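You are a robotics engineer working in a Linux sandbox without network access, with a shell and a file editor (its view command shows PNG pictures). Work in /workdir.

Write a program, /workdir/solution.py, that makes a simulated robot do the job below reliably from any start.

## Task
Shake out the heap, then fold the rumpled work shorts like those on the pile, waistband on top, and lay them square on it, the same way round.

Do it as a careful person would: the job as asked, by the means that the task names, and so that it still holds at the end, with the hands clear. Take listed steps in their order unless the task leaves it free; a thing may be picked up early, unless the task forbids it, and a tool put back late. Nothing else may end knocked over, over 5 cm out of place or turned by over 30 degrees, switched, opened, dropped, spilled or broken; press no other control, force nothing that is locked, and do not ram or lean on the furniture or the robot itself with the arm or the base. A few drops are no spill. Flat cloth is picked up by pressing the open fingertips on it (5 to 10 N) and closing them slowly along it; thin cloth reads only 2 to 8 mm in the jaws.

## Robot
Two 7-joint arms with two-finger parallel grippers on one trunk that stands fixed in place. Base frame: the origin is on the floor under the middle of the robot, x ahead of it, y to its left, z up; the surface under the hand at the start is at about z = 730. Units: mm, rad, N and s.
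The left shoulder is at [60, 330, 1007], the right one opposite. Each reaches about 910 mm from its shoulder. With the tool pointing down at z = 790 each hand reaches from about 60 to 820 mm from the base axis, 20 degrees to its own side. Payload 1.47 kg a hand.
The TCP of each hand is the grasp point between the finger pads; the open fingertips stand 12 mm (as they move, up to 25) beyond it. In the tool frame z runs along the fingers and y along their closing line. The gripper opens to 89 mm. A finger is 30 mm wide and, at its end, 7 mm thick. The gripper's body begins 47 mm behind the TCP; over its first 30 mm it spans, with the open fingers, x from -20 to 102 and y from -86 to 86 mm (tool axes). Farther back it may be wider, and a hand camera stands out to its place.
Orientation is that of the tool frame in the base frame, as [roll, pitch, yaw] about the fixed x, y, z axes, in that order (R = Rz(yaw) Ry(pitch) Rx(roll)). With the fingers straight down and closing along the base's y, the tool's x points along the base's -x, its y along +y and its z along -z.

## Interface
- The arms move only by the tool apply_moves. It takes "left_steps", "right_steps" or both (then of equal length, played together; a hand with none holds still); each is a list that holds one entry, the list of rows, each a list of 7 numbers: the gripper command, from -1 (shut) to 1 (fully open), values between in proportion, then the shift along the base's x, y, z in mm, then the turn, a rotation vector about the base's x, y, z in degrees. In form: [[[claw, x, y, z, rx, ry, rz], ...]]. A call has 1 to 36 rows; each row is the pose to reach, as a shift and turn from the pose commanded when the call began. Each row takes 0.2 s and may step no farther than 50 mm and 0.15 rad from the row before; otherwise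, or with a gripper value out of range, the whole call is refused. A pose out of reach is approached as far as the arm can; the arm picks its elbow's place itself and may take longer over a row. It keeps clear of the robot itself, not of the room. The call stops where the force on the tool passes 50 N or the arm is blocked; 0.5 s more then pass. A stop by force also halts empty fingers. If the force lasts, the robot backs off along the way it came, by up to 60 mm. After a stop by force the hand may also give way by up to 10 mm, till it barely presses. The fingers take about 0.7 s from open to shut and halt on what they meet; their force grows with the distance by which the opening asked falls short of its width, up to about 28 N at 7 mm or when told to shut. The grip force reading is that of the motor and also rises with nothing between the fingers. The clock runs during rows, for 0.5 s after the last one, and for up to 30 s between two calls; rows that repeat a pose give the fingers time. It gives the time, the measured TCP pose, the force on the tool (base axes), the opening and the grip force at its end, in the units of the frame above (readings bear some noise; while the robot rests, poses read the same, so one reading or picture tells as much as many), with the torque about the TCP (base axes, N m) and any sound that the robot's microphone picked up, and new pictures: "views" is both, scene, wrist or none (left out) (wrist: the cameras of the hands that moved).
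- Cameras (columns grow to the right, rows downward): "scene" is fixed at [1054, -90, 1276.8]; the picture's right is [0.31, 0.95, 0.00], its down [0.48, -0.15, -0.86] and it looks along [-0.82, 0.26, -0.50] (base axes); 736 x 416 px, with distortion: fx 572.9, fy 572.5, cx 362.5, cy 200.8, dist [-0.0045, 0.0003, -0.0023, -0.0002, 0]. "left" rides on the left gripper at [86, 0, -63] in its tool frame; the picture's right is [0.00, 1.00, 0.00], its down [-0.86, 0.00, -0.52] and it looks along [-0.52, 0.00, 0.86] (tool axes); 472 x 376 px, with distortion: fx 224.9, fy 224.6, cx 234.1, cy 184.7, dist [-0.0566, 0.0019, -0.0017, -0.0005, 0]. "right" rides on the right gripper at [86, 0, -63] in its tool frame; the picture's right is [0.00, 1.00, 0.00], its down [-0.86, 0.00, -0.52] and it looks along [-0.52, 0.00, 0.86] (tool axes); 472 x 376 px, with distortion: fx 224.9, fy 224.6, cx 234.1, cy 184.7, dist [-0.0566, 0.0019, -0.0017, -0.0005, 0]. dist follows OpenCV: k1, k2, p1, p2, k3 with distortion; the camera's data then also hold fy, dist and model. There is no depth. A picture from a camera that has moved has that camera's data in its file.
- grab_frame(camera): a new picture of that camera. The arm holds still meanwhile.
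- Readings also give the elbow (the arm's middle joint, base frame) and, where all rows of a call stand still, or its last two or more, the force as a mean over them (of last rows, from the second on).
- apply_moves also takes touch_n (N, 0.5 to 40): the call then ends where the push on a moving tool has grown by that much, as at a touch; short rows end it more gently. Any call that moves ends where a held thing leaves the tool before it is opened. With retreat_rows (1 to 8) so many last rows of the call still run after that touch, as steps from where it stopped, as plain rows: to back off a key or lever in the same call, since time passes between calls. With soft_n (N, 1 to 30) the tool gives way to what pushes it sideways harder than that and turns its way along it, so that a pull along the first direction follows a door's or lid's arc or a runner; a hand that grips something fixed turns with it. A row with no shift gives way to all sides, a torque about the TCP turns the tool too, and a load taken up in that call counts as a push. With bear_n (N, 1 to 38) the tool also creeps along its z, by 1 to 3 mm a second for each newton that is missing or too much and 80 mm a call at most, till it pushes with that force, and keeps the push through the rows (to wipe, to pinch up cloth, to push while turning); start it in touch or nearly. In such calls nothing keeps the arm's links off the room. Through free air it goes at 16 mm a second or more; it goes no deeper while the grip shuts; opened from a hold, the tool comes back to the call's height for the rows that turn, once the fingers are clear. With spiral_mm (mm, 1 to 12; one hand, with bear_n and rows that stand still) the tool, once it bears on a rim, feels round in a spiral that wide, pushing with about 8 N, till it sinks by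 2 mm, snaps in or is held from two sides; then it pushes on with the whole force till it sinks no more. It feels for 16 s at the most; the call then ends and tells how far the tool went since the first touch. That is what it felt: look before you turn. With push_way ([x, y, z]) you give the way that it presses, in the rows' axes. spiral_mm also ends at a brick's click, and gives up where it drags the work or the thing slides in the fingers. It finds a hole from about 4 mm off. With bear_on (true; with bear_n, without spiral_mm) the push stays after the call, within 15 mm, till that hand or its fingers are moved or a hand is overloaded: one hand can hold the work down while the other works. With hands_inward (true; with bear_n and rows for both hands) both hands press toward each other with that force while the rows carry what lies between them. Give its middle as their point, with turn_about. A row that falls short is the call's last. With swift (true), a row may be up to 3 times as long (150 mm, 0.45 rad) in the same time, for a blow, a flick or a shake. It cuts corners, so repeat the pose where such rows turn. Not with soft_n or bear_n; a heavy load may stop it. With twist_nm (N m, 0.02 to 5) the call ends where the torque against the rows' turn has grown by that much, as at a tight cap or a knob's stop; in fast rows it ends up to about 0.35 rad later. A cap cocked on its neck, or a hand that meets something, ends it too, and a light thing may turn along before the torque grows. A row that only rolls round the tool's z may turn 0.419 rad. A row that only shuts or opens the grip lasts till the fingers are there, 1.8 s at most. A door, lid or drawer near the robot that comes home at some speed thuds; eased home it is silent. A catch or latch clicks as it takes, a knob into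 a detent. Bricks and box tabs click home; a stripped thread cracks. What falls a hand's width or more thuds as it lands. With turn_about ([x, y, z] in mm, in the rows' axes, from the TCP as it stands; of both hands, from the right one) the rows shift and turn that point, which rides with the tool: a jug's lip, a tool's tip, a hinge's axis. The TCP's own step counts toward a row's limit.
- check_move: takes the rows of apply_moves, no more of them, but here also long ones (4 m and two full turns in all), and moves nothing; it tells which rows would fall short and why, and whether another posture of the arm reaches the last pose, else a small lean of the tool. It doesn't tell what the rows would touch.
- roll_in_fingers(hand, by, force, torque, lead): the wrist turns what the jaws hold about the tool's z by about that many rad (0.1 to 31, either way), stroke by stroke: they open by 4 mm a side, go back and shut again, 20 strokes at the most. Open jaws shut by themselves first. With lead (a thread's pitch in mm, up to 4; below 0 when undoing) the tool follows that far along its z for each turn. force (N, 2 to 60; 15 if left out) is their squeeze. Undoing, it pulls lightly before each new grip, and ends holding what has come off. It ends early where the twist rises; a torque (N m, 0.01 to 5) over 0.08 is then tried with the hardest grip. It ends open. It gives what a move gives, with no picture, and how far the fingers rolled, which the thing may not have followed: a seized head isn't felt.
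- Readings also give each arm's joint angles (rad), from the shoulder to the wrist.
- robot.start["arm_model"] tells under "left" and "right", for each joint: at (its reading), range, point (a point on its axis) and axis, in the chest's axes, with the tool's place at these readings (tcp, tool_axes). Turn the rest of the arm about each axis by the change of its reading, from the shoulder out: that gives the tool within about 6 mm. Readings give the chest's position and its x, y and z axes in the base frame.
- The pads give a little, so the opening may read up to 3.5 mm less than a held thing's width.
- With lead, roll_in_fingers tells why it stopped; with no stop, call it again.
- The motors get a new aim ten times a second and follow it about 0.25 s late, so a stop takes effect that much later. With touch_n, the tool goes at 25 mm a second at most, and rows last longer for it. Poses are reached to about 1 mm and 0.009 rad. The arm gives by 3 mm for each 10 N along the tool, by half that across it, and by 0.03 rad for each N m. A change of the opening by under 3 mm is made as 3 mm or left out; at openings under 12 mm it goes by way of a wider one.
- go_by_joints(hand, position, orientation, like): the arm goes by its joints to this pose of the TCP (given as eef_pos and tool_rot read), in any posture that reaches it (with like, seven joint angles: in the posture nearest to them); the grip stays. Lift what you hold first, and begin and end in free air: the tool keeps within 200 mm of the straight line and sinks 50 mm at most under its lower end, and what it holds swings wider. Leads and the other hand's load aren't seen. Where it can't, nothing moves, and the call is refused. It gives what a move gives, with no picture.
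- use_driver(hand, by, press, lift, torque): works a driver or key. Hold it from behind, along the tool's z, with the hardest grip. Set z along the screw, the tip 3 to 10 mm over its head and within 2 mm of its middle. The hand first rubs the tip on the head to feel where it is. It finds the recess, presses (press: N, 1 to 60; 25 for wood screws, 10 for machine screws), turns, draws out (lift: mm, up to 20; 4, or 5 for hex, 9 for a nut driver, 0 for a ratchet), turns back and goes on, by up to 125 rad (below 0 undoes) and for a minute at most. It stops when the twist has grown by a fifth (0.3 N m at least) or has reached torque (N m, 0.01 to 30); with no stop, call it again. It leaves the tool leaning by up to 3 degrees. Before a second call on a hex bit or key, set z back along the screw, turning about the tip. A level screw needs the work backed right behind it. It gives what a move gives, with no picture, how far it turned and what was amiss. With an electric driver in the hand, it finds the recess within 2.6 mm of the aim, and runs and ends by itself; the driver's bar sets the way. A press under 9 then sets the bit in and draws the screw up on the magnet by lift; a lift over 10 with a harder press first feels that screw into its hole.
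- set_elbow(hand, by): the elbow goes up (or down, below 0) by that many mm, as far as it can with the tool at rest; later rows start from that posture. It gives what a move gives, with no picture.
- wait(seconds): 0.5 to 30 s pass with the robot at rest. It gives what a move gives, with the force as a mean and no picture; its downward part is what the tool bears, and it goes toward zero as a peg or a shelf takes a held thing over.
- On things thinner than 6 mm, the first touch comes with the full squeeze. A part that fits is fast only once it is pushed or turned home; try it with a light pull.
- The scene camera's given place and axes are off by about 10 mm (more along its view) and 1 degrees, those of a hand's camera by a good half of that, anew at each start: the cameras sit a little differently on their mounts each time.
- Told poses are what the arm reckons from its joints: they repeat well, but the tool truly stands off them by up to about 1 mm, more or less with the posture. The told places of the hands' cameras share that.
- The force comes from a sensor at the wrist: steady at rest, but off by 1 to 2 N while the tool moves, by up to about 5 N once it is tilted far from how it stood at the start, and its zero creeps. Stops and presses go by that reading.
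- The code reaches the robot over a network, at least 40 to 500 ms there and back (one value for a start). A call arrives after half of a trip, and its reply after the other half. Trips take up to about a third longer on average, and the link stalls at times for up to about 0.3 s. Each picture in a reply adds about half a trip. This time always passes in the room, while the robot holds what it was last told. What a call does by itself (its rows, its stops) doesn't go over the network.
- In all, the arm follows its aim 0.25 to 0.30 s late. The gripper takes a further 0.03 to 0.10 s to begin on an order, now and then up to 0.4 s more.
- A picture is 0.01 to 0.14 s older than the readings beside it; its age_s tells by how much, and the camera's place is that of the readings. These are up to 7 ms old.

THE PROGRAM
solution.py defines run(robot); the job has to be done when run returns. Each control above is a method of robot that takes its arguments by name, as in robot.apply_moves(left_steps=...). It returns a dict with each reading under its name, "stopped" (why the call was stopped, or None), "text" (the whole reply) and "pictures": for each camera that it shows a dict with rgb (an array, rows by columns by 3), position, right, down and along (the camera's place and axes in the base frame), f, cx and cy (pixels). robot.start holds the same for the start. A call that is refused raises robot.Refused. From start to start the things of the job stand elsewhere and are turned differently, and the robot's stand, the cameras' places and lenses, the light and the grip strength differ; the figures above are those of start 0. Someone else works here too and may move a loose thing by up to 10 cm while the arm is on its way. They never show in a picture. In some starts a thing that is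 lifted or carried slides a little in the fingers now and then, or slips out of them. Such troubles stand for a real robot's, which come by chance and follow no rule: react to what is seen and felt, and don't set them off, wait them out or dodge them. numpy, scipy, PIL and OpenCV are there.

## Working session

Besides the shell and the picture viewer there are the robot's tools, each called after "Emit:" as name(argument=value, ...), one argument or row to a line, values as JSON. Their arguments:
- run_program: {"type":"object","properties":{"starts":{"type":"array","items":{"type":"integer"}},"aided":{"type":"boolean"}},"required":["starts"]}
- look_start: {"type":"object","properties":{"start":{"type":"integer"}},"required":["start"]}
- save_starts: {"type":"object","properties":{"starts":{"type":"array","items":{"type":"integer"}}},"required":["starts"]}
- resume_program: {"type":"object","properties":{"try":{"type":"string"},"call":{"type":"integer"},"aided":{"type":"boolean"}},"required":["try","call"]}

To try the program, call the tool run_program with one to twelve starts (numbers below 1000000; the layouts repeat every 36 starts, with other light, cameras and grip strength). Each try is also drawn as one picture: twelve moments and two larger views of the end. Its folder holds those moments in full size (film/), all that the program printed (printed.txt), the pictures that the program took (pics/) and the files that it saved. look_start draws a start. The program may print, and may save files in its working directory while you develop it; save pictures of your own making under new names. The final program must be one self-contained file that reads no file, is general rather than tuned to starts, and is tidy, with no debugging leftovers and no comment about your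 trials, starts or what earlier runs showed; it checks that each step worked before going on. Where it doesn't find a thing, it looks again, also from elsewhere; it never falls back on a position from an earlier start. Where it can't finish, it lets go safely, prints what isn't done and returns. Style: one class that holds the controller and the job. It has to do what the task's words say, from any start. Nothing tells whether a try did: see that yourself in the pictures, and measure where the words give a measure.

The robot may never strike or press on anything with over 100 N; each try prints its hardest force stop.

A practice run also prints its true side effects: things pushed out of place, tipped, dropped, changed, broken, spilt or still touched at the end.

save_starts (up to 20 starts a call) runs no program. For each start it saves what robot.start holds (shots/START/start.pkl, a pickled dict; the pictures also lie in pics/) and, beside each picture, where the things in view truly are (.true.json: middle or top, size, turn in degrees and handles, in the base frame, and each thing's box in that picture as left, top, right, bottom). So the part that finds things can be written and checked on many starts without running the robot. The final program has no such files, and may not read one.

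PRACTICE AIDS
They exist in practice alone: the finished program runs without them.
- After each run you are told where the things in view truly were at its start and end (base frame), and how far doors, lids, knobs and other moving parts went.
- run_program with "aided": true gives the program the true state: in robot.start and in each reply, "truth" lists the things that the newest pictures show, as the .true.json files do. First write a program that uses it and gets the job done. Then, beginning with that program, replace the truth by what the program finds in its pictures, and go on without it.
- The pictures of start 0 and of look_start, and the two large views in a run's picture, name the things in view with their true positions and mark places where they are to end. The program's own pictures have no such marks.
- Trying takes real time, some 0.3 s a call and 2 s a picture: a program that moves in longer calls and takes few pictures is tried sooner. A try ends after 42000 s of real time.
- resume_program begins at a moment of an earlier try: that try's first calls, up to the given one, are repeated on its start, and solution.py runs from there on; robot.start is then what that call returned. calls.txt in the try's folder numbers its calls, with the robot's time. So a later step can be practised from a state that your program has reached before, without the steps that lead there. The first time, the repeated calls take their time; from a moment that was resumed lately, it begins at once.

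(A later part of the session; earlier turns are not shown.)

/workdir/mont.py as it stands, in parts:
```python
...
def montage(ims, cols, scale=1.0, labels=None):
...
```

View /workdir/tmp/b.png

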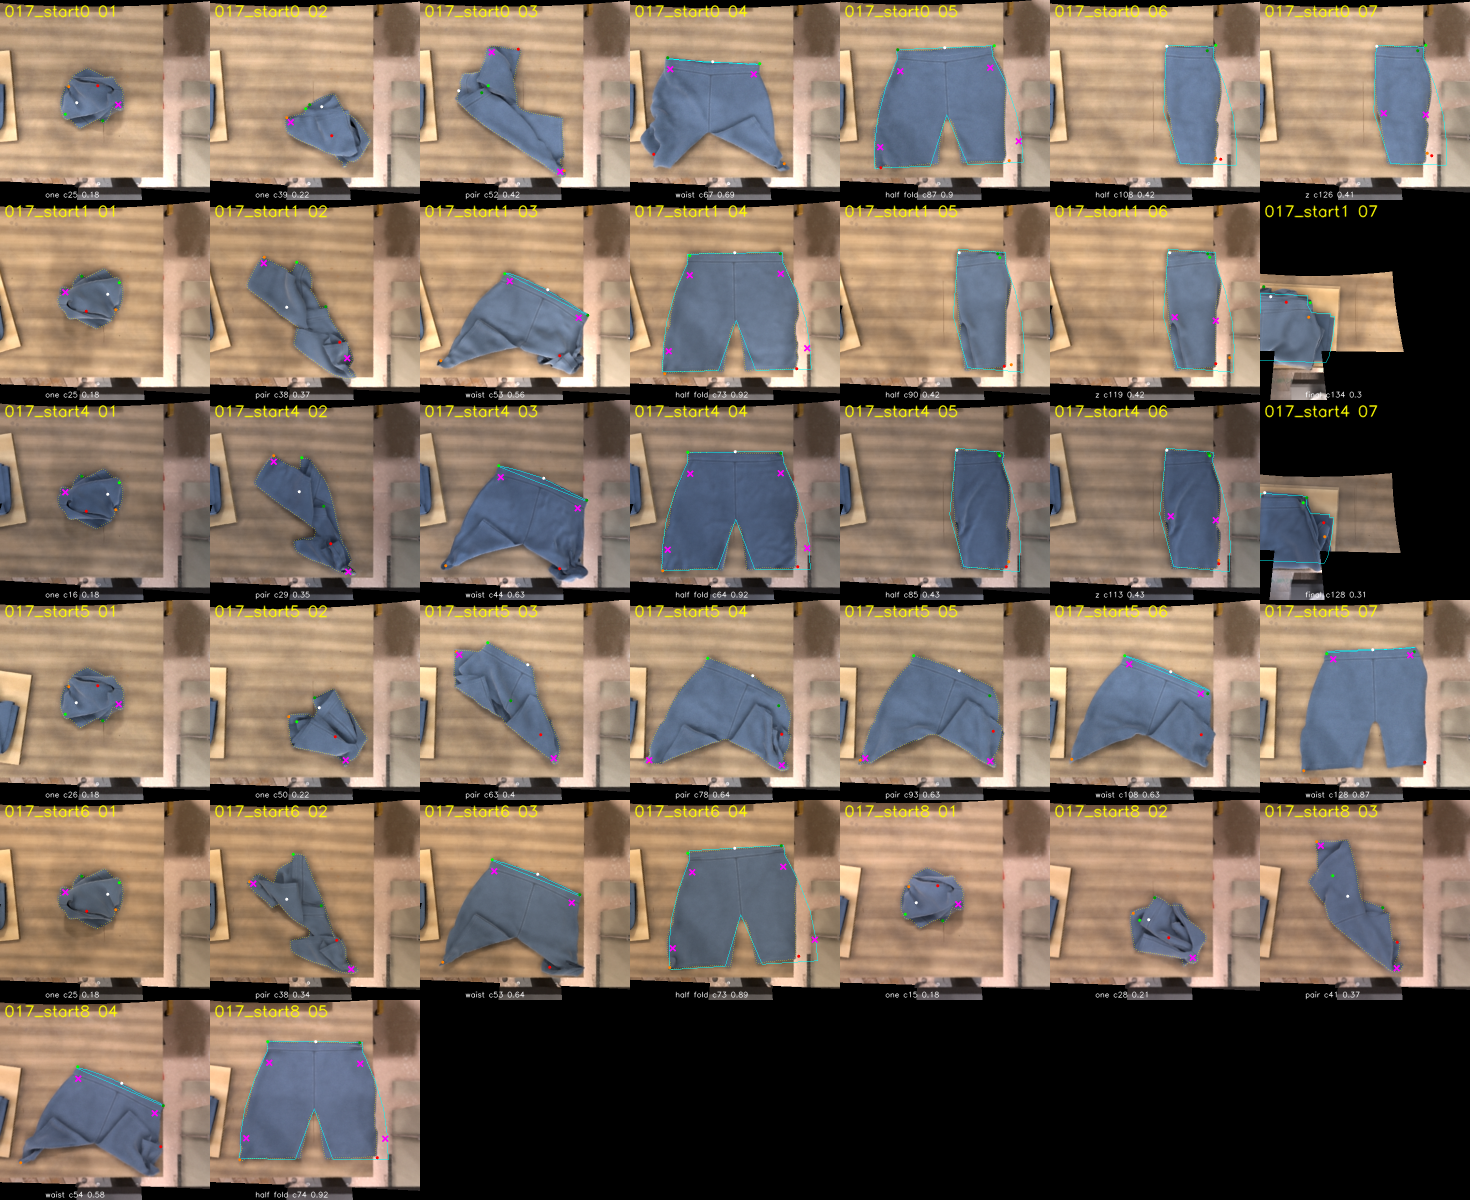

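View /workdir/tmp/a.png

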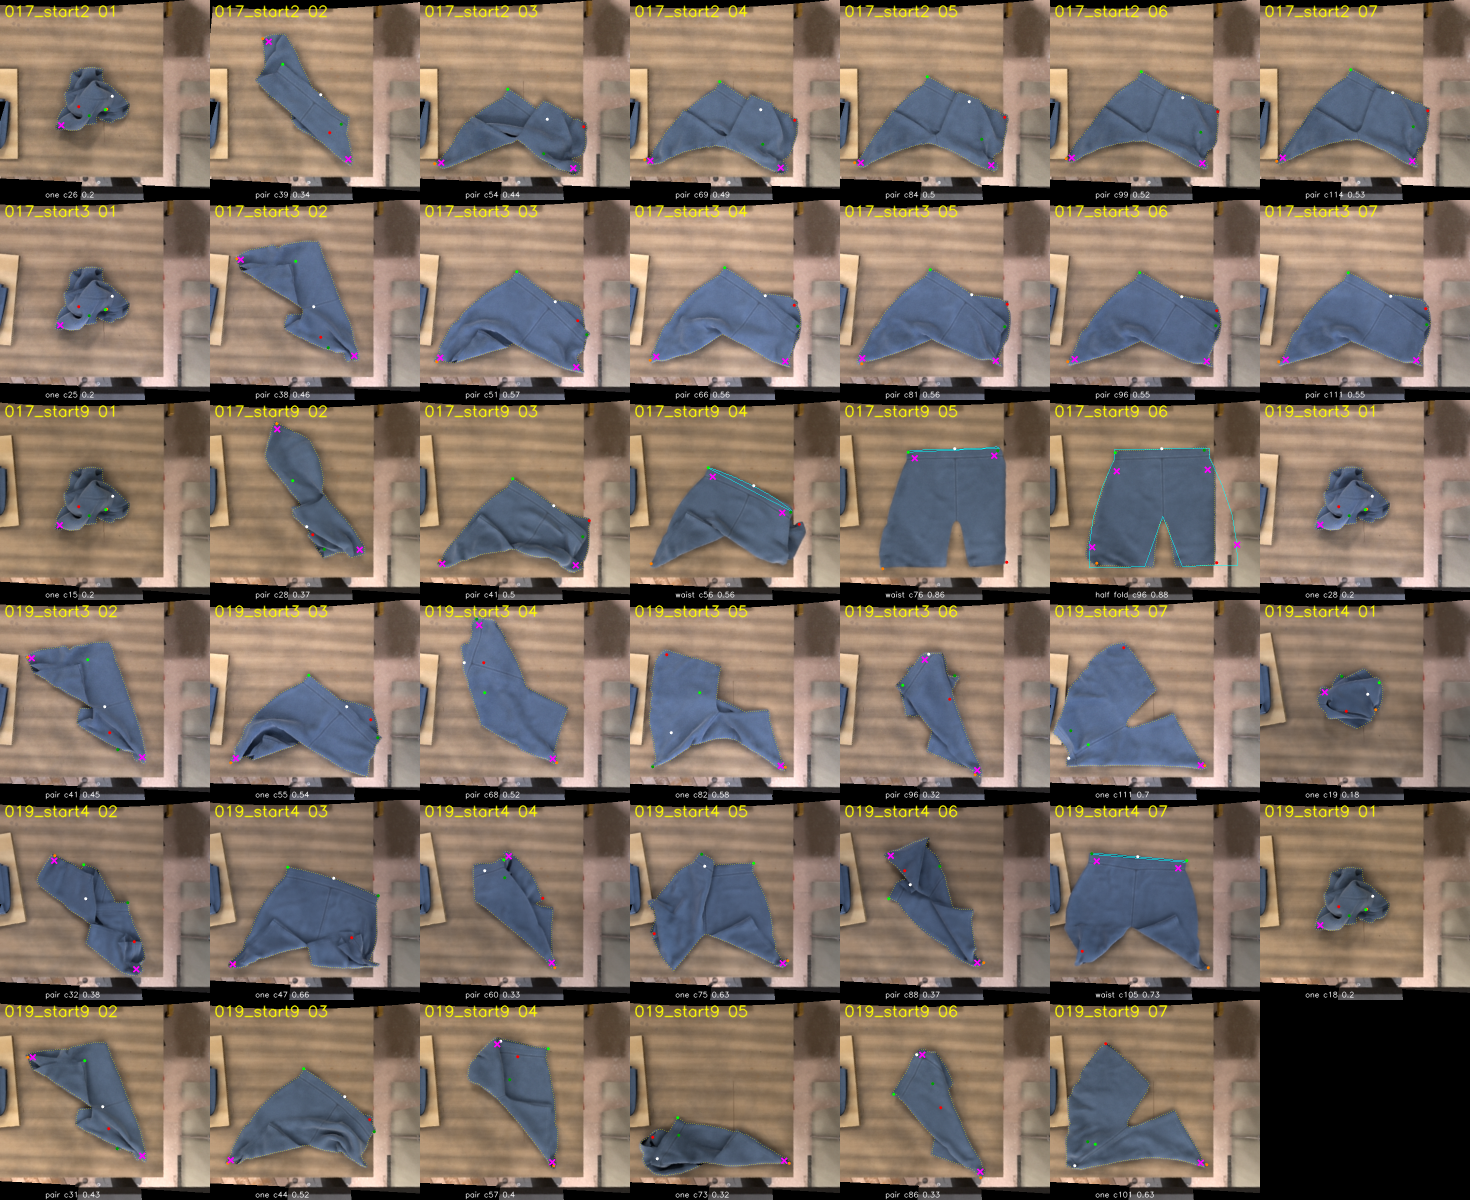

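```bash
cd /workdir && sed -n '/== z/,$p' runs/019_start2/log.txt | cut -c1-260; ls runs/019_start2/pics | tail -70 | grep png | tr '\n' ' '; cat mont.py
```

```text
== z [[495, 100, 754, 0, 0, 0, -1], [497, -86], [38, 0]]
#130 apply  t316.3 r4 l[495, 122, 854] F[-0.3, -0.6, -0.4] w43.5/0 e302 q[0.4, -0.1, 0.5]
#131 apply  t317.4 r8 l[495, 122, 768] F[-0.8, 0.2, 1.0] w43.5/0 e296 q[0.3, -0.2, 0.6]
#132 apply {'bear_n': 8} t318.6 r18 l[495, 122, 761] F[-0.5, -0.4, 0.4] w43.5/0 e295 q[0.3, -0.3, 0.6]
#133 apply {'bear_n': 8} t320.5 r30 l[496, 101, 760] F[-1.7, 1.8, 7.4] w2.7/6 e287 q[0.3, -0.3, 0.7]
#134 apply  t321.3 r11 l[494, 101, 780] F[-0.1, -0.3, -1.1] w2.7/5 e289 q[0.3, -0.2, 0.7]
#135 apply  t322.5 r15 l[493, 138, 765] F[-0.1, -1.5, 0.2] w2.7/6 e301 q[0.3, -0.2, 0.6]
#136 apply  t325.4 r39 r[497, -191, 897] F[-1.6, -1.6, 2.6] w66.6/0 e-363 q[-0.1, 1.3, -1.1]
#137 apply  t326.9 r21 r[496, -191, 727] F[-1.8, -1.9, 2.6] w66.6/0 e-378 q[-0.1, 1.3, -1.3]
#138 apply  t328.3 r23 r[495, -111, 726] F[-1.5, -1.9, 2.7] w66.6/0 e-348 q[0.0, 1.5, -1.3]
#139 apply  t336.4 r190 r[496, -110, 732] F[-2.1, -2.1, 5.6] w6.5/18 e-347 q[0.0, 1.5, -1.3]
#140 apply  t339.4 r137 l[489, 139, 1118] F[-0.1, -1.6, -2.6] w2.7/5 e313 q[0.3, -0.0, 0.4] r[495, -109, 1096] F[-1.3, -0.5, 1.0] w6.1/18 e-333 q[0.0, 1.5, -0.6]
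#141 apply {'swift': True} t341.9 r97 l[489, 138, 1119] F[0.2, -0.9, -1.2] w2.7/5 e313 q[0.3, -0.0, 0.4] r[496, -110, 1097] F[-1.3, -0.8, 1.3] w6.1/18 e-333 q[0.0, 1.5, -0.6]
#142 apply  t344.8 r118 l[671, 518, 1073] F[0.0, -1.0, -1.5] w2.7/5 e386 q[-0.0, 0.1, -0.6] r[622, 275, 1050] F[-1.7, -1.0, 1.3] w6.1/18 e-191 q[0.3, 1.8, -0.6]
#143 apply  t347.3 r97 l[584, 537, 993] F[-0.5, -0.9, -1.2] w2.7/5 e369 q[-0.1, 0.1, -0.7] r[534, 295, 971] F[-1.7, -1.0, 1.7] w6.1/18 e-194 q[0.4, 2.2, -1.1]
#144 apply  t349.5 r104 l[487, 558, 909] F[0.0, -0.8, -1.2] w2.7/6 e362 q[-0.1, 0.1, -0.8] r[437, 316, 890] F[-1.7, -0.4, 1.6] w6.1/18 e-169 q[0.4, 2.4, -1.3]
#145 apply  t352.6 r177 l[374, 583, 811] F[2.7, -0.5, 2.7] w3.1/6 e370 q[-0.2, 0.0, -0.9] r[324, 346, 803] F[1.7, -1.4, 8.9] w6.1/17 e-111 q[0.2, 2.8, -1.5]
#146 apply  t354.3 r100 l[373, 583, 813] F[-0.1, 0.2, -0.1] w18.0/0 e370 q[-0.2, 0.0, -0.9] r[322, 345, 803] F[0.7, -0.7, 5.5] w18.0/0 e-111 q[0.2, 2.8, -1.4]
#147 apply  t355.6 r86 l[384, 633, 813] F[0.1, -0.1, -0.3] w18.0/0 e389 q[-0.2, 0.1, -1.0] r[310, 295, 800] F[-1.7, -0.7, 2.0] w18.0/0 e-139 q[0.2, 2.8, -1.5]
#148 apply  t360.3 r75 l[398, 700, 1033] F[0.1, 0.1, -0.3] w18.0/0 e381 q[-0.3, 0.0, -1.1] r[294, 227, 1020] F[-0.2, -0.1, -0.7] w18.0/0 e-136 q[-0.8, 0.4, 1.2]
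== held True
#149 apply  t365.2 r6 r[392, 140, 852] F[-2.2, -1.0, 2.2] w88.7/0 e-189 q[-0.6, 2.7, -2.7]
#150 apply  t369.4 r8 r[478, -261, 1044] F[0.1, 0.2, -0.8] w88.7/0 e-349 q[-0.3, -0.1, 0.2]
#151 apply  t371.6 r3 l[326, 436, 1042] F[-0.2, -0.2, -0.3] w88.7/0 e239 q[0.0, 0.1, -0.5]
#152 apply  t373.2 r4 l[427, 401, 1063] F[0.4, -0.3, -0.9] w88.7/0 e288 q[0.3, 0.0, -0.2]
== final top 42.0 corners [[-122, -174, 1], [33, -194, -24], [132, 115, 8], [-121, 117, 7]] own [[27, -174, 16], [39, -173, -18], [117, -47, 34], [124, -32, 2]] neck [133, 98, 15]
== saved draped call 152 [432.0, 423.0, 785.0] [451.0, 430.0, 766.0] [454. 436. -12.]
#153 apply  t375.9 r13 l[327, 382, 816] F[-0.3, -0.4, 0.8] w55.1/0 e300 q[0.3, 0.0, -0.4]
#154 apply {'touch_n': 7} t377.2 r27 l[328, 382, 810] F[-0.3, -0.3, 3.7] w55.1/1 e302 q[0.3, 0.0, -0.4] stopped in row 3 (left hand): the force on the tool changed by as much as was asked; the commanded pose now lies on the row's line, as far along as the tool
#155 apply  t379.0 r25 l[342, 471, 818] F[-0.3, 0.2, 0.8] w55.1/0 e317 q[0.1, 0.0, -0.7]
#156 apply {'touch_n': 7} t380.4 r30 l[342, 471, 809] F[0.5, -0.8, 1.6] w54.7/0 e322 q[0.1, 0.0, -0.7] stopped in row 3 (left hand): the force on the tool changed by as much as was asked; the commanded pose now lies on the row's line, as far along as the tool 
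#157 apply  t382.4 r27 l[365, 568, 818] F[0.1, 0.5, -1.0] w55.1/0 e362 q[-0.1, 0.0, -0.9]
#158 apply {'touch_n': 7} t383.9 r38 l[365, 569, 808] F[-0.4, 0.0, 2.8] w55.1/1 e367 q[-0.1, 0.0, -0.9] stopped in row 3 (left hand): the force on the tool changed by as much as was asked; the commanded pose now lies on the row's line, as far along as the tool
#159 apply  t387.7 r24 l[444, 576, 818] F[0.6, 0.0, -0.4] w55.1/0 e387 q[-0.0, 0.0, 0.8]
#160 apply {'touch_n': 7} t389.5 r25 l[444, 576, 798] F[-0.5, -0.2, 1.3] w55.1/0 e393 q[-0.0, 0.0, 0.8] stopped in row 4 (left hand): the force on the tool changed by as much as was asked; the commanded pose now lies on the row's line, as far along as the tool
#161 apply  t391.5 r20 l[566, 550, 819] F[0.7, -0.2, 0.0] w55.1/0 e400 q[0.0, -0.0, 0.9]
#162 apply {'touch_n': 7} t393.3 r23 l[566, 550, 799] F[-0.4, -1.2, 1.5] w55.1/0 e403 q[-0.0, -0.0, 0.9] stopped in row 4 (left hand): the force on the tool changed by as much as was asked; the commanded pose now lies on the row's line, as far along as the too
#163 apply  t397.2 r19 l[564, 406, 817] F[-0.2, -0.1, -0.9] w55.1/0 e372 q[0.2, -0.1, -0.3]
#164 apply {'touch_n': 7} t398.9 r25 l[566, 406, 803] F[0.0, -0.8, 1.9] w55.1/0 e375 q[0.2, -0.1, -0.3] stopped in row 4 (left hand): the force on the tool changed by as much as was asked; the commanded pose now lies on the row's line, as far along as the tool
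#165 apply  t400.1 r17 l[564, 406, 922] F[-0.4, -0.2, -1.2] w55.1/0 e357 q[0.3, -0.1, -0.3]
== pats [ 9.9 11.   9.5 -0.4  0.9  4.9]
#166 apply  t404.7 r6 r[392, 140, 853] F[-2.0, -1.3, 2.2] w88.7/0 e-192 q[-0.5, 2.7, -2.8]
#167 apply  t409.8 r6 r[478, -261, 1044] F[-0.3, 0.0, -0.8] w88.7/0 e-348 q[-0.3, -0.1, 0.2]
#168 apply  t411.9 r3 l[327, 436, 1046] F[-0.5, 0.0, -0.7] w88.7/0 e238 q[0.0, 0.1, -0.5]
#169 apply  t413.5 r2 l[428, 401, 1066] F[-0.3, -0.3, -0.6] w88.4/0 e286 q[0.3, 0.0, -0.2]
== patted top 43.0 corners [[-121, -174, 2], [33, -194, -24], [132, 116, 7], [-121, 116, 5]] own [[27, -174, 16], [39, -173, -18], [118, -49, 30], [124, -32, 2]] neck [133, 98, 14]
#170 apply  t414.8 r2 l[479, 480, 1099] F[0.0, -0.1, -0.9] w88.7/0 e330 q[0.2, 0.0, -0.4] r[478, -261, 1044] F[-0.3, -0.3, -0.7] w88.7/0 e-348 q[-0.3, -0.1, 0.2]
== saved patted call 170 [432.0, 423.0, 784.0] [451.0, 430.0, 766.0] [454. 436. -12.]
#171 apply  t419.0 r5 l[441, 220, 793] F[0.4, -0.6, -0.3] w88.4/0 e318 q[0.4, -0.1, -1.4]
#172 apply {'touch_n': 5} t421.5 r6 l[440, 220, 744] F[0.4, -0.4, -0.9] w88.4/0 e324 q[0.3, -0.2, -1.3]
#173 apply  t425.0 r45 l[519, 417, 745] F[-0.4, -0.5, -1.3] w88.4/0 e381 q[0.2, -0.1, -1.6]
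#174 apply  t426.2 r17 l[519, 418, 875] F[0.2, -0.2, -0.8] w88.4/0 e353 q[0.2, -0.0, -1.6]
#175 apply  t430.0 r4 l[397, 475, 1088] F[0.0, 0.3, -0.7] w88.4/0 e239 q[0.1, 0.3, -0.7]
#176 apply  t431.7 r3 l[487, 387, 1106] F[-0.1, -0.6, -0.9] w88.4/0 e273 q[0.5, 0.0, -0.2]
#177 apply  t436.4 r6 l[263, 492, 796] F[-0.1, -0.1, -0.4] w88.4/0 e378 q[-1.4, -1.4, -0.0]
#178 apply {'touch_n': 5} t438.9 r4 l[263, 492, 748] F[-0.2, 0.0, -0.4] w88.4/0 e440 q[-1.8, -1.8, 0.2]
#179 apply  t440.4 r15 l[297, 478, 749] F[-0.7, -0.2, -0.6] w88.4/0 e488 q[-1.8, -1.9, 0.6]
#180 apply  t441.6 r2 l[297, 478, 878] F[-0.6, 0.1, -0.6] w88.4/0 e405 q[-1.0, -1.0, 0.2]
#181 apply  t444.0 r3 l[418, 649, 1089] F[-0.3, -0.2, -0.7] w88.4/0 e510 q[-1.1, -0.7, -0.2]
#182 apply  t445.6 r2 l[508, 561, 1105] F[0.2, 0.2, -0.2] w88.4/0 e460 q[-1.3, -0.6, -0.0]
== home True
#183 apply  t446.9 r1 l[479, 479, 1099] F[0.3, -0.6, -0.9] w88.4/0 e458 q[-1.2, -0.4, 0.0] r[478, -261, 1044] F[-0.1, -0.2, -0.9] w88.7/0 e-348 q[-0.3, -0.1, 0.2]
#184 go_by {'hand': 'left'} t449.0 r3 l[480, 480, 1100] F[0.4, -0.4, -0.6] w88.4/0 e346 q[-0.3, -0.0, -0.3]
150_left.png 157_left.png 159_left.png 166_left.png 170_right.png 171_right.png 172_right.png 173_left.png 173_right.png 173_scene.png 175_left.png 175_right.png 175_scene.png 176_left.png 176_right.png 176_scene.png 177_left.png 177_right.png 177_scene.png 178_left.png 178_right.png 178_scene.png 180_left.png 180_right.png 180_scene.png 182_right.png 184_left.png 185_left.png 201_right.png 203_left.png 204_left.png 211_left.png 212_left.png 218_left.png 219_left.png import sys, cv2, numpy as np
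def montage(ims, cols, scale=1.0, labels=None):
    out=[]
    h=max(i.shape[0] for i in ims); w=max(i.shape[1] for i in ims)
    for k,i in enumerate(ims):
        if i.ndim==2: i=cv2.cvtColor(i,cv2.COLOR_GRAY2BGR)
        c=np.zeros((h,w,3),np.uint8); c[:i.shape[0],:i.shape[1]]=i
        c=cv2.resize(c,None,fx=scale,fy=scale,interpolation=cv2.INTER_AREA if scale<1 else cv2.INTER_CUBIC)
        if labels: cv2.putText(c,str(labels[k]),(4,16),0,0.5,(0,255,255),1,cv2.LINE_AA)
        out.append(c)
    while len(out)%cols: out.append(np.zeros_like(out[0]))
    return np.vstack([np.hstack(out[i:i+cols]) for i in range(0,len(out),cols)])
if __name__=='__main__':
    o,cols,scale=sys.argv[1],int(sys.argv[2]),float(sys.argv[3])
    fs=sys.argv[4:]
    cv2.imwrite(o,montage([cv2.imread(f) for f in fs],cols,scale,['/'.join(f.split('/')[-3::2]) for f in fs]))
```

```bash
cd /workdir && d=runs/019_start2/pics && python mont.py tmp/a.png 4 0.85 $d/{166_left,170_right,171_right,172_right,173_left,173_right,175_left,175_right,176_left,176_right,177_left,177_right,178_left,178_right,180_left,180_right}.png && python mont.py tmp/b.png 2 1.05 $d/{173,175,176,177,178,180}_scene.png
```

```text
(no output)
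```

View /workdir/tmp/a.png

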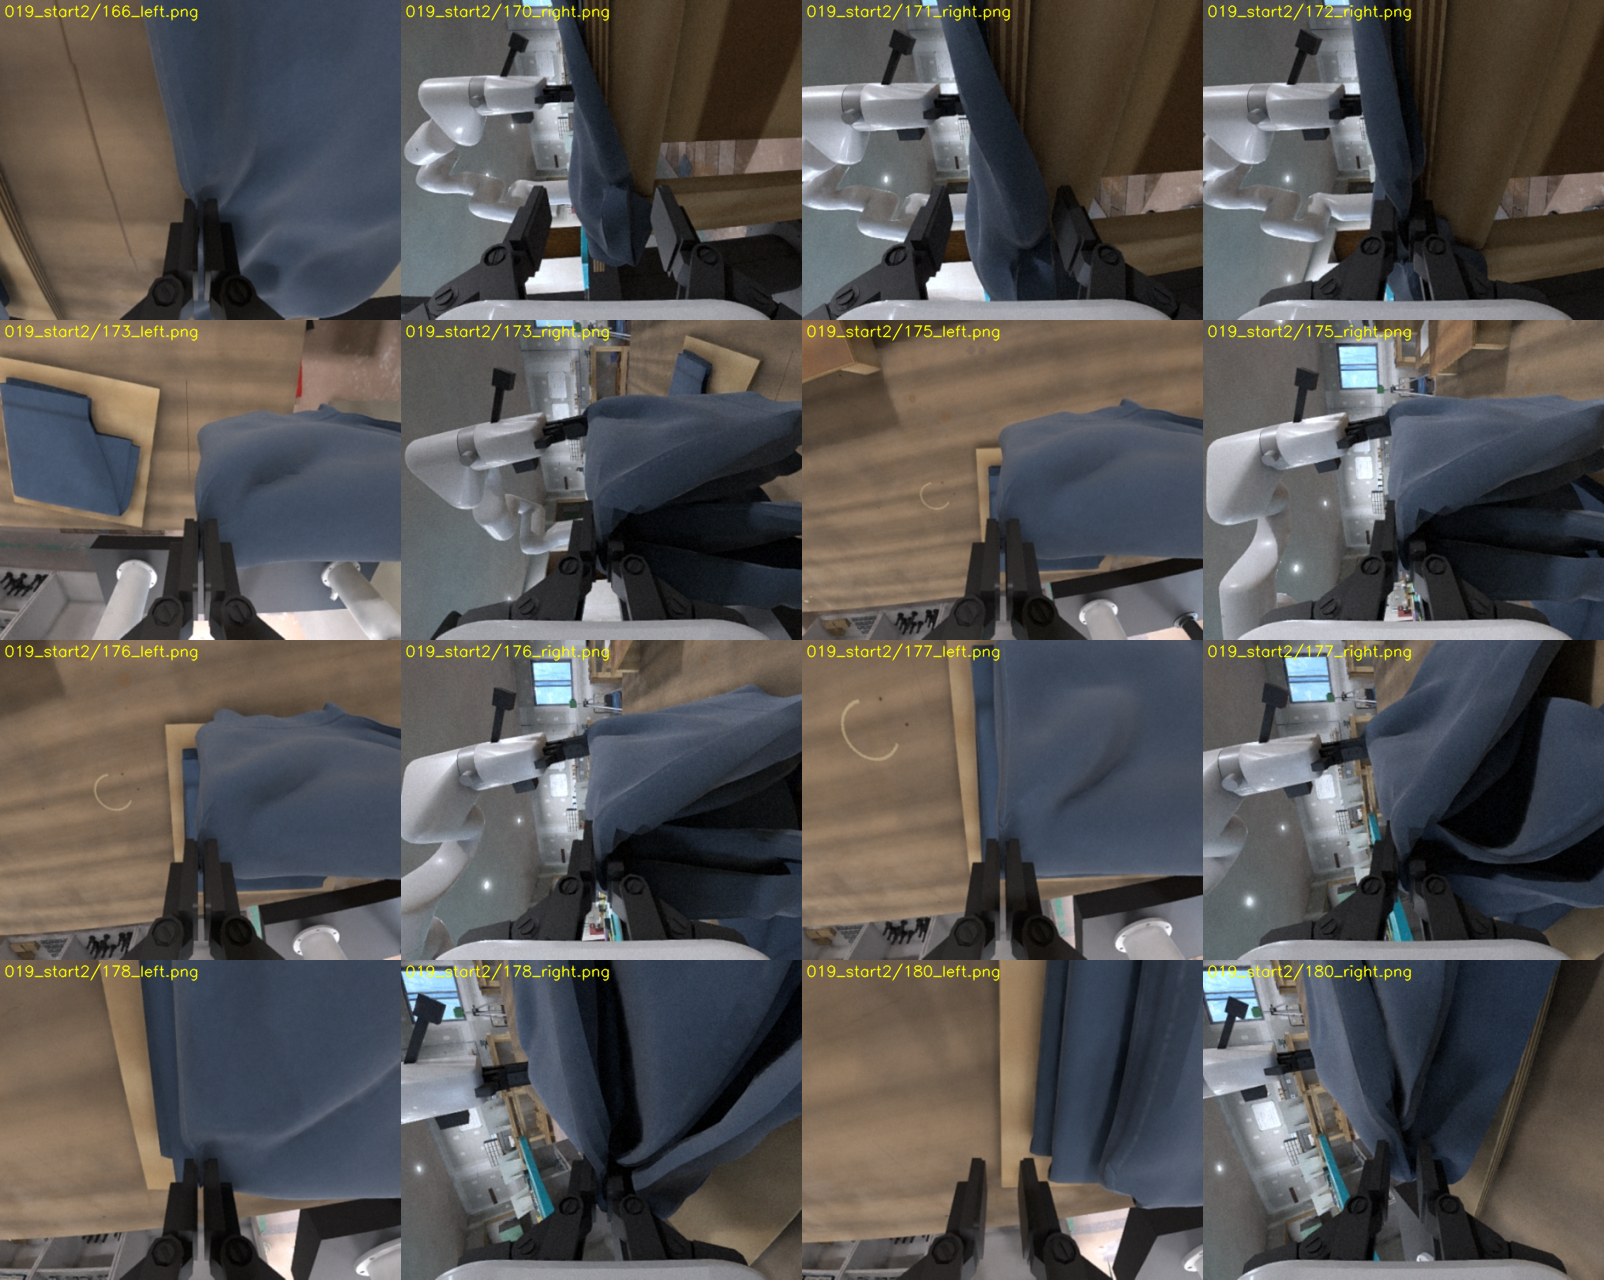

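View /workdir/tmp/b.png

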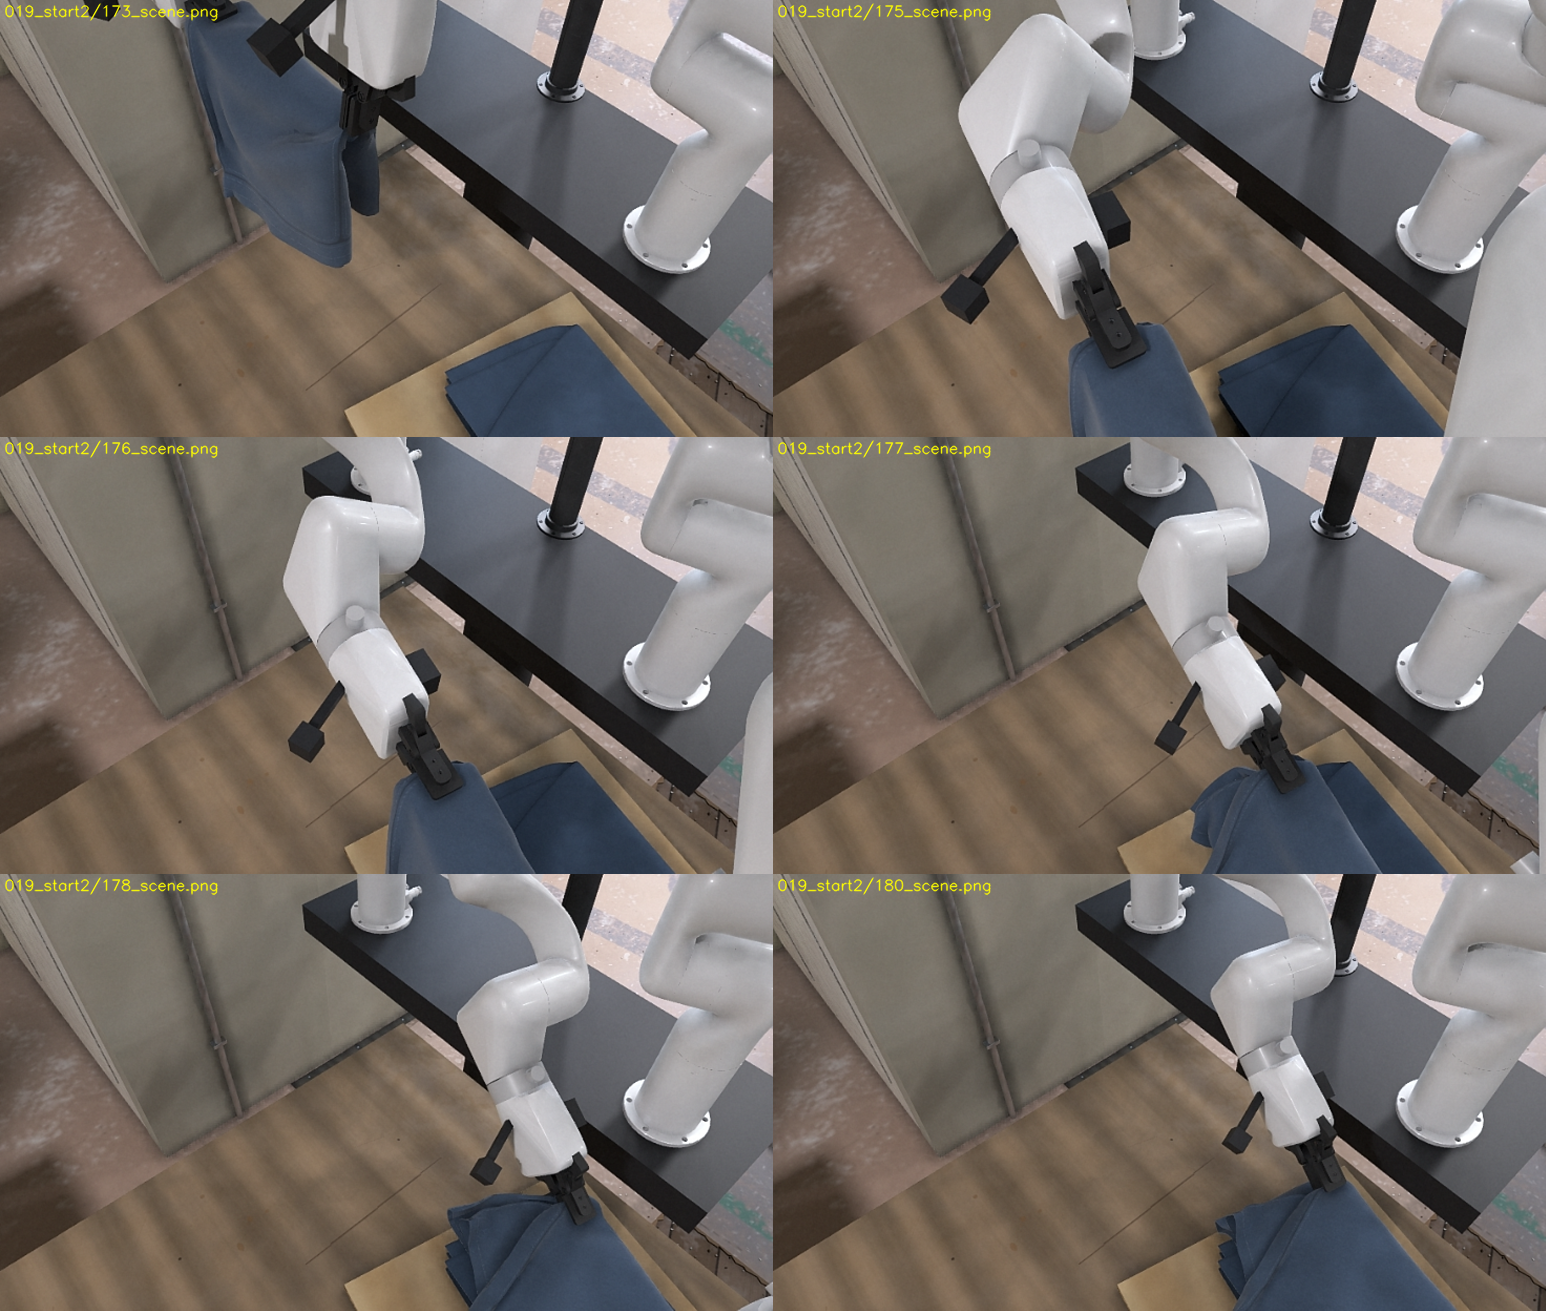

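```bash
cd /workdir && python - <<'E'
import cv2
from mont import montage
ss=[1,2,3,4,5,6,7,11]
ims=[cv2.imread(f'runs/019_start{s}/side_patted.png')[0:330,90:380] for s in ss]
ims=[cv2.rotate(i,cv2.ROTATE_180) if False else i for i in ims]
cv2.imwrite('tmp/a.png',montage(ims,4,1.35,ss))
E
for s in 1 2 3 4 5 6 7 11; do echo $s; grep -E "== (patted|flat fit|half fit)|'waist':" runs/019_start$s/log.txt | cut -c1-330; done
```

```text
1
== {'waist': 'A', 's': 75, 'inset': 28, 'arc': ((0.06, 0.28), (0.25, 0.66), (0.5, 0.86), (0.75, 0.76), (0.94, 0.4), (1, 0)), 'sweep': 0, 'over': 22, 'lean': 55, 'pat': True} 730.3072452367259 730.0000139911712 -78.0 [494. 678.  22.]
== flat fit [ 7.347e+02  1.678e+02 -1.000e-01] [ 2.7  5.5  9.7 22.7] {'name': 'blue work shorts', 'centre': [500.0, 167.0, 732.0], 'corners': [[262.0, 462.0, 732.0], [271.0, -102.0, 691.0], [735.0, -13.0, 734.0], [736.0, 362.0, 735.0]], 'top_z': 755.0, 'own_corners': [[273.0, -89.0, 685.0], [262.0, 456.0, 743.0], [736.0, 362.0, 
== flat fit [746.8 165.9   0.8] [ 4.4  7.5 10.8 21.7] {'name': 'blue work shorts', 'centre': [512.0, 161.0, 732.0], 'corners': [[270.0, 457.0, 732.0], [297.0, -106.0, 698.0], [758.0, -13.0, 735.0], [737.0, 363.0, 735.0]], 'top_z': 753.0, 'own_corners': [[301.0, -85.0, 666.0], [269.0, 449.0, 741.0], [737.0, 363.0, 735.0], [756.0,
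== half fit [742.6 156.1   2.9] [ 3.7 11.1 17.5 34. ] {'name': 'blue work shorts', 'centre': [519.0, 4.0, 732.0], 'corners': [[274.0, 99.0, 744.0], [299.0, -104.0, 691.0], [747.0, -30.0, 751.0], [720.0, 156.0, 747.0]], 'top_z': 789.0, 'own_corners': [[300.0, -86.0, 660.0], [370.0, -104.0, 635.0], [719.0, -21.0, 789.0], [749.0, -
== half fit [742.  158.7   3.4] [ 3.1 11.5 17.  34.8] {'name': 'blue work shorts', 'centre': [519.0, 4.0, 732.0], 'corners': [[274.0, 99.0, 745.0], [299.0, -104.0, 691.0], [746.0, -40.0, 738.0], [719.0, 160.0, 738.0]], 'top_z': 770.0, 'own_corners': [[300.0, -86.0, 660.0], [370.0, -104.0, 635.0], [727.0, -33.0, 770.0], [750.0, -
== patted top 41.0 corners [[-137, -182, 3], [26, -195, -13], [120, 108, 9], [-149, 93, 6]] own [[39, -122, 15], [32, -177, -24], [106, -61, 41], [127, -44, 9]] neck [124, 79, 12]
2
== {'waist': 'D', 's': 100, 'inset': 28, 'arc': ((0.06, 0.28), (0.25, 0.66), (0.5, 0.86), (0.75, 0.76), (0.94, 0.4), (1, 0)), 'sweep': 0, 'over': 22, 'lean': 0, 'pat': False} 730.5973474017612 730.300030438539 -80.0 [483. 616.   8.]
== flat fit [ 7.191e+02  1.625e+02 -6.000e-01] [ 2.2  5.1 11.1 32.1] {'name': 'blue work shorts', 'centre': [481.0, 167.0, 733.0], 'corners': [[244.0, 460.0, 745.0], [249.0, -103.0, 700.0], [716.0, -18.0, 744.0], [720.0, 350.0, 743.0]], 'top_z': 756.0, 'own_corners': [[254.0, -92.0, 694.0], [244.0, 460.0, 745.0], [717.0, 351.0, 
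== flat fit [7.397e+02 1.475e+02 4.000e-01] [ 1.9  7.4 13.  25.6] {'name': 'blue work shorts', 'centre': [501.0, 148.0, 731.0], 'corners': [[264.0, 443.0, 731.0], [279.0, -108.0, 693.0], [737.0, -32.0, 743.0], [732.0, 329.0, 741.0]], 'top_z': 756.0, 'own_corners': [[285.0, -84.0, 666.0], [264.0, 441.0, 745.0], [727.0, 328.0, 734
== half fit [7.399e+02 1.313e+02 5.000e-01] [ 2.5 12.2 20.8 37.8] {'name': 'blue work shorts', 'centre': [507.0, -3.0, 731.0], 'corners': [[265.0, 98.0, 743.0], [282.0, -107.0, 689.0], [735.0, -55.0, 752.0], [738.0, 118.0, 744.0]], 'top_z': 770.0, 'own_corners': [[284.0, -81.0, 663.0], [363.0, -85.0, 645.0], [722.0, -47.0, 764.0
== patted top 43.0 corners [[-121, -174, 2], [33, -194, -24], [132, 116, 7], [-121, 116, 5]] own [[27, -174, 16], [39, -173, -18], [118, -49, 30], [124, -32, 2]] neck [133, 98, 14]
3
== {'waist': 'A', 's': 100, 'inset': 20, 'arc': ((0.06, 0.25), (0.25, 0.6), (0.5, 0.78), (0.75, 0.6), (0.94, 0.25), (1, 0)), 'sweep': 0, 'over': 30, 'lean': 55, 'pat': False} 731.0697740062576 730.7003042141815 -79.0 [517. 606. -20.]
== flat fit [739.8 167.2  -0.8] [ 3.3  7.9 14.8 43.7] {'name': 'blue work shorts', 'centre': [503.0, 169.0, 734.0], 'corners': [[289.0, 426.0, 740.0], [286.0, -109.0, 710.0], [733.0, -22.0, 732.0], [744.0, 352.0, 740.0]], 'top_z': 758.0, 'own_corners': [[296.0, 416.0, 732.0], [290.0, -95.0, 695.0], [733.0, -22.0, 732.0], [744.0,
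== half fit [731.4 141.8   0.9] [ 3.  10.9 17.7 29.1] {'name': 'blue work shorts', 'centre': [498.0, 2.0, 729.0], 'corners': [[258.0, 94.0, 740.0], [300.0, -126.0, 655.0], [728.0, -44.0, 765.0], [722.0, 148.0, 756.0]], 'top_z': 776.0, 'own_corners': [[305.0, -118.0, 613.0], [297.0, -70.0, 678.0], [729.0, -18.0, 732.0], [725.0, -
== patted top 35.0 corners [[-109, -168, 5], [139, -59, -1], [127, 151, 7], [-128, 134, 13]] own [[10, -193, -30], [49, -134, 21], [133, -31, 1], [135, -54, 24]] neck [129, 141, 11]
4
== {'waist': 'D', 's': 75, 'inset': 28, 'arc': ((0.06, 0.25), (0.25, 0.6), (0.5, 0.78), (0.75, 0.6), (0.94, 0.25), (1, 0)), 'sweep': 0, 'over': 30, 'lean': 55, 'pat': True} 729.7540692290418 730.3000019911731 -77.0 [595. 674.  10.]
== flat fit [ 7.190e+02  1.779e+02 -4.000e-01] [ 3.3  7.8 13.7 25. ] {'name': 'blue work shorts', 'centre': [482.0, 178.0, 734.0], 'corners': [[252.0, 451.0, 735.0], [240.0, -102.0, 712.0], [713.0, -12.0, 737.0], [721.0, 355.0, 743.0]], 'top_z': 756.0, 'own_corners': [[253.0, 437.0, 733.0], [242.0, -101.0, 699.0], [713.0, -12.0,
== flat fit [ 7.213e+02  1.767e+02 -3.000e-01] [ 2.8  7.3 10.2 24.5] {'name': 'blue work shorts', 'centre': [485.0, 176.0, 733.0], 'corners': [[256.0, 459.0, 756.0], [248.0, -100.0, 718.0], [712.0, -10.0, 748.0], [723.0, 351.0, 743.0]], 'top_z': 757.0, 'own_corners': [[255.0, 453.0, 744.0], [249.0, -97.0, 691.0], [711.0, -8.0, 7
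== half fit [714.6 180.    0.9] [ 3.6  7.1  9.3 20.1] {'name': 'blue work shorts', 'centre': [481.0, 38.0, 736.0], 'corners': [[251.0, 126.0, 733.0], [249.0, -101.0, 709.0], [712.0, -9.0, 748.0], [707.0, 174.0, 749.0]], 'top_z': 771.0, 'own_corners': [[272.0, -96.0, 725.0], [250.0, -91.0, 683.0], [711.0, -8.0, 739.0], [706.0, 15
== half fit [713.6 183.3   1.4] [ 4.5  6.9 10.3 21. ] {'name': 'blue work shorts', 'centre': [481.0, 38.0, 736.0], 'corners': [[251.0, 126.0, 733.0], [249.0, -101.0, 709.0], [713.0, -10.0, 745.0], [707.0, 183.0, 739.0]], 'top_z': 766.0, 'own_corners': [[272.0, -96.0, 725.0], [250.0, -92.0, 683.0], [711.0, -11.0, 737.0], [706.0, 
== patted top 44.0 corners [[-133, -123, 11], [59, -175, -3], [126, 122, 2], [-120, 139, 17]] own [[36, -120, 5], [59, -175, -3], [119, -78, 4], [120, -23, 23]] neck [126, 113, 2]
5
== {'waist': 'A', 's': 75, 'inset': 28, 'arc': ((0.06, 0.28), (0.25, 0.66), (0.5, 0.86), (0.75, 0.76), (0.94, 0.4), (1, 0)), 'sweep': 0, 'over': 30, 'lean': 0, 'pat': True} 731.6389721305292 730.3000499911532 -77.0 [489. 567.   6.]
== flat fit [739.2 168.3   1.1] [ 3.3  6.5  8.4 23.9] {'name': 'blue work shorts', 'centre': [503.0, 161.0, 732.0], 'corners': [[264.0, 444.0, 746.0], [282.0, -101.0, 666.0], [743.0, -28.0, 736.0], [736.0, 352.0, 742.0]], 'top_z': 761.0, 'own_corners': [[264.0, 444.0, 746.0], [279.0, -89.0, 661.0], [743.0, -28.0, 736.0], [736.0,
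== half fit [738.7 158.5   0.9] [ 3.1  9.7 13.7 23.3] {'name': 'blue work shorts', 'centre': [507.0, 14.0, 734.0], 'corners': [[270.0, 95.0, 732.0], [284.0, -98.0, 689.0], [742.0, -28.0, 735.0], [733.0, 161.0, 747.0]], 'top_z': 769.0, 'own_corners': [[345.0, -87.0, 738.0], [280.0, -85.0, 658.0], [742.0, -28.0, 735.0], [730.0, -1
== half fit [735.5 165.1   2.3] [ 2.9 12.  16.1 23.7] {'name': 'blue work shorts', 'centre': [508.0, 14.0, 733.0], 'corners': [[270.0, 95.0, 732.0], [284.0, -98.0, 690.0], [733.0, -44.0, 736.0], [731.0, 167.0, 740.0]], 'top_z': 763.0, 'own_corners': [[346.0, -86.0, 738.0], [280.0, -85.0, 659.0], [742.0, -28.0, 735.0], [732.0, -2
== patted top 37.0 corners [[-139, -139, 9], [49, -180, 18], [124, 151, 4], [-106, 128, 15]] own [[35, -161, 1], [55, -169, 24], [129, -46, 2], [124, -30, 28]] neck [124, 151, 4]
6
== {'waist': 'D', 's': 100, 'inset': 20, 'arc': ((0.06, 0.28), (0.25, 0.66), (0.5, 0.86), (0.75, 0.76), (0.94, 0.4), (1, 0)), 'sweep': 25, 'over': 22, 'lean': 55, 'pat': False} 730.8683162617193 730.4000522148348 -79.0 [569. 609.  19.]
== flat fit [7.438e+02 1.384e+02 5.000e-01] [ 2.1  5.9 11.1 22.7] {'name': 'blue work shorts', 'centre': [505.0, 139.0, 730.0], 'corners': [[267.0, 435.0, 732.0], [290.0, -113.0, 682.0], [745.0, -41.0, 744.0], [733.0, 319.0, 744.0]], 'top_z': 753.0, 'own_corners': [[289.0, -94.0, 647.0], [263.0, 430.0, 743.0], [728.0, 318.0, 736
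== half fit [736.1 121.    1. ] [ 5.6 11.  15.1 22.1] {'name': 'blue work shorts', 'centre': [505.0, -16.0, 724.0], 'corners': [[263.0, 59.0, 734.0], [285.0, -118.0, 645.0], [729.0, -73.0, 743.0], [709.0, 130.0, 738.0]], 'top_z': 768.0, 'own_corners': [[300.0, -87.0, 610.0], [287.0, -118.0, 631.0], [721.0, -58.0, 750.0], [740.0,
== patted top 37.0 corners [[-136, -146, -3], [148, -49, 8], [144, 133, 10], [-121, 126, 12]] own [[18, -176, 3], [22, -170, -22], [135, -33, 17], [148, -17, 0]] neck [145, 114, 15]
7
== {'waist': 'A', 's': 100, 'inset': 28, 'arc': ((0.06, 0.25), (0.25, 0.6), (0.5, 0.78), (0.75, 0.6), (0.94, 0.25), (1, 0)), 'sweep': 25, 'over': 22, 'lean': 55, 'pat': False} 729.4502119862093 730.3001548857511 -80.0 [523. 681. -20.]
== flat fit [750.  168.9   1. ] [ 2.1  7.5 10.9 25. ] {'name': 'blue work shorts', 'centre': [515.0, 162.0, 732.0], 'corners': [[272.0, 454.0, 733.0], [306.0, -115.0, 698.0], [751.0, -17.0, 738.0], [745.0, 358.0, 740.0]], 'top_z': 758.0, 'own_corners': [[303.0, -92.0, 682.0], [272.0, 447.0, 745.0], [745.0, 358.0, 740.0], [746.0,
== half fit [742.7 164.1   3.3] [ 2.   8.3 12.6 17.9] {'name': 'blue work shorts', 'centre': [516.0, 13.0, 732.0], 'corners': [[272.0, 86.0, 732.0], [292.0, -106.0, 713.0], [747.0, -21.0, 738.0], [740.0, 154.0, 745.0]], 'top_z': 792.0, 'own_corners': [[309.0, -93.0, 653.0], [326.0, -101.0, 719.0], [720.0, 5.0, 792.0], [742.0, -1
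== patted top 57.0 corners [[-130, -175, 3], [38, -176, 18], [96, 140, 7], [-166, 89, 20]] own [[38, -176, 18], [30, -155, 0], [99, -13, 57], [123, -30, 5]] neck [98, 132, 14]
11
== {'waist': 'A', 's': 100, 'inset': 28, 'arc': ((0.06, 0.25), (0.25, 0.6), (0.5, 0.78), (0.75, 0.6), (0.94, 0.25), (1, 0)), 'sweep': 25, 'over': 30, 'lean': 0, 'pat': False} 729.841706808769 730.2000522148348 -81.0 [494. 562.  -0.]
== flat fit [ 7.417e+02  1.637e+02 -3.000e-01] [ 5.   9.9 11.3 23.8] {'name': 'blue work shorts', 'centre': [504.0, 167.0, 734.0], 'corners': [[272.0, 457.0, 732.0], [272.0, -58.0, 754.0], [730.0, -22.0, 736.0], [739.0, 351.0, 736.0]], 'top_z': 765.0, 'own_corners': [[271.0, 454.0, 744.0], [306.0, -66.0, 732.0], [730.0, -22.0, 7
== half fit [730.9 163.9   1.1] [ 2.9  5.9 12.7 17.8] {'name': 'blue work shorts', 'centre': [499.0, 25.0, 737.0], 'corners': [[271.0, 111.0, 740.0], [269.0, -82.0, 738.0], [730.0, -23.0, 736.0], [728.0, 164.0, 737.0]], 'top_z': 775.0, 'own_corners': [[321.0, -71.0, 754.0], [307.0, -72.0, 732.0], [730.0, -23.0, 736.0], [717.0, -
== patted top 45.0 corners [[-138, -114, 0], [48, -138, 4], [115, 150, 5], [-136, 142, 9]] own [[20, -118, 2], [43, -141, 10], [109, -61, 5], [115, -8, 45]] neck [115, 130, 1]
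```

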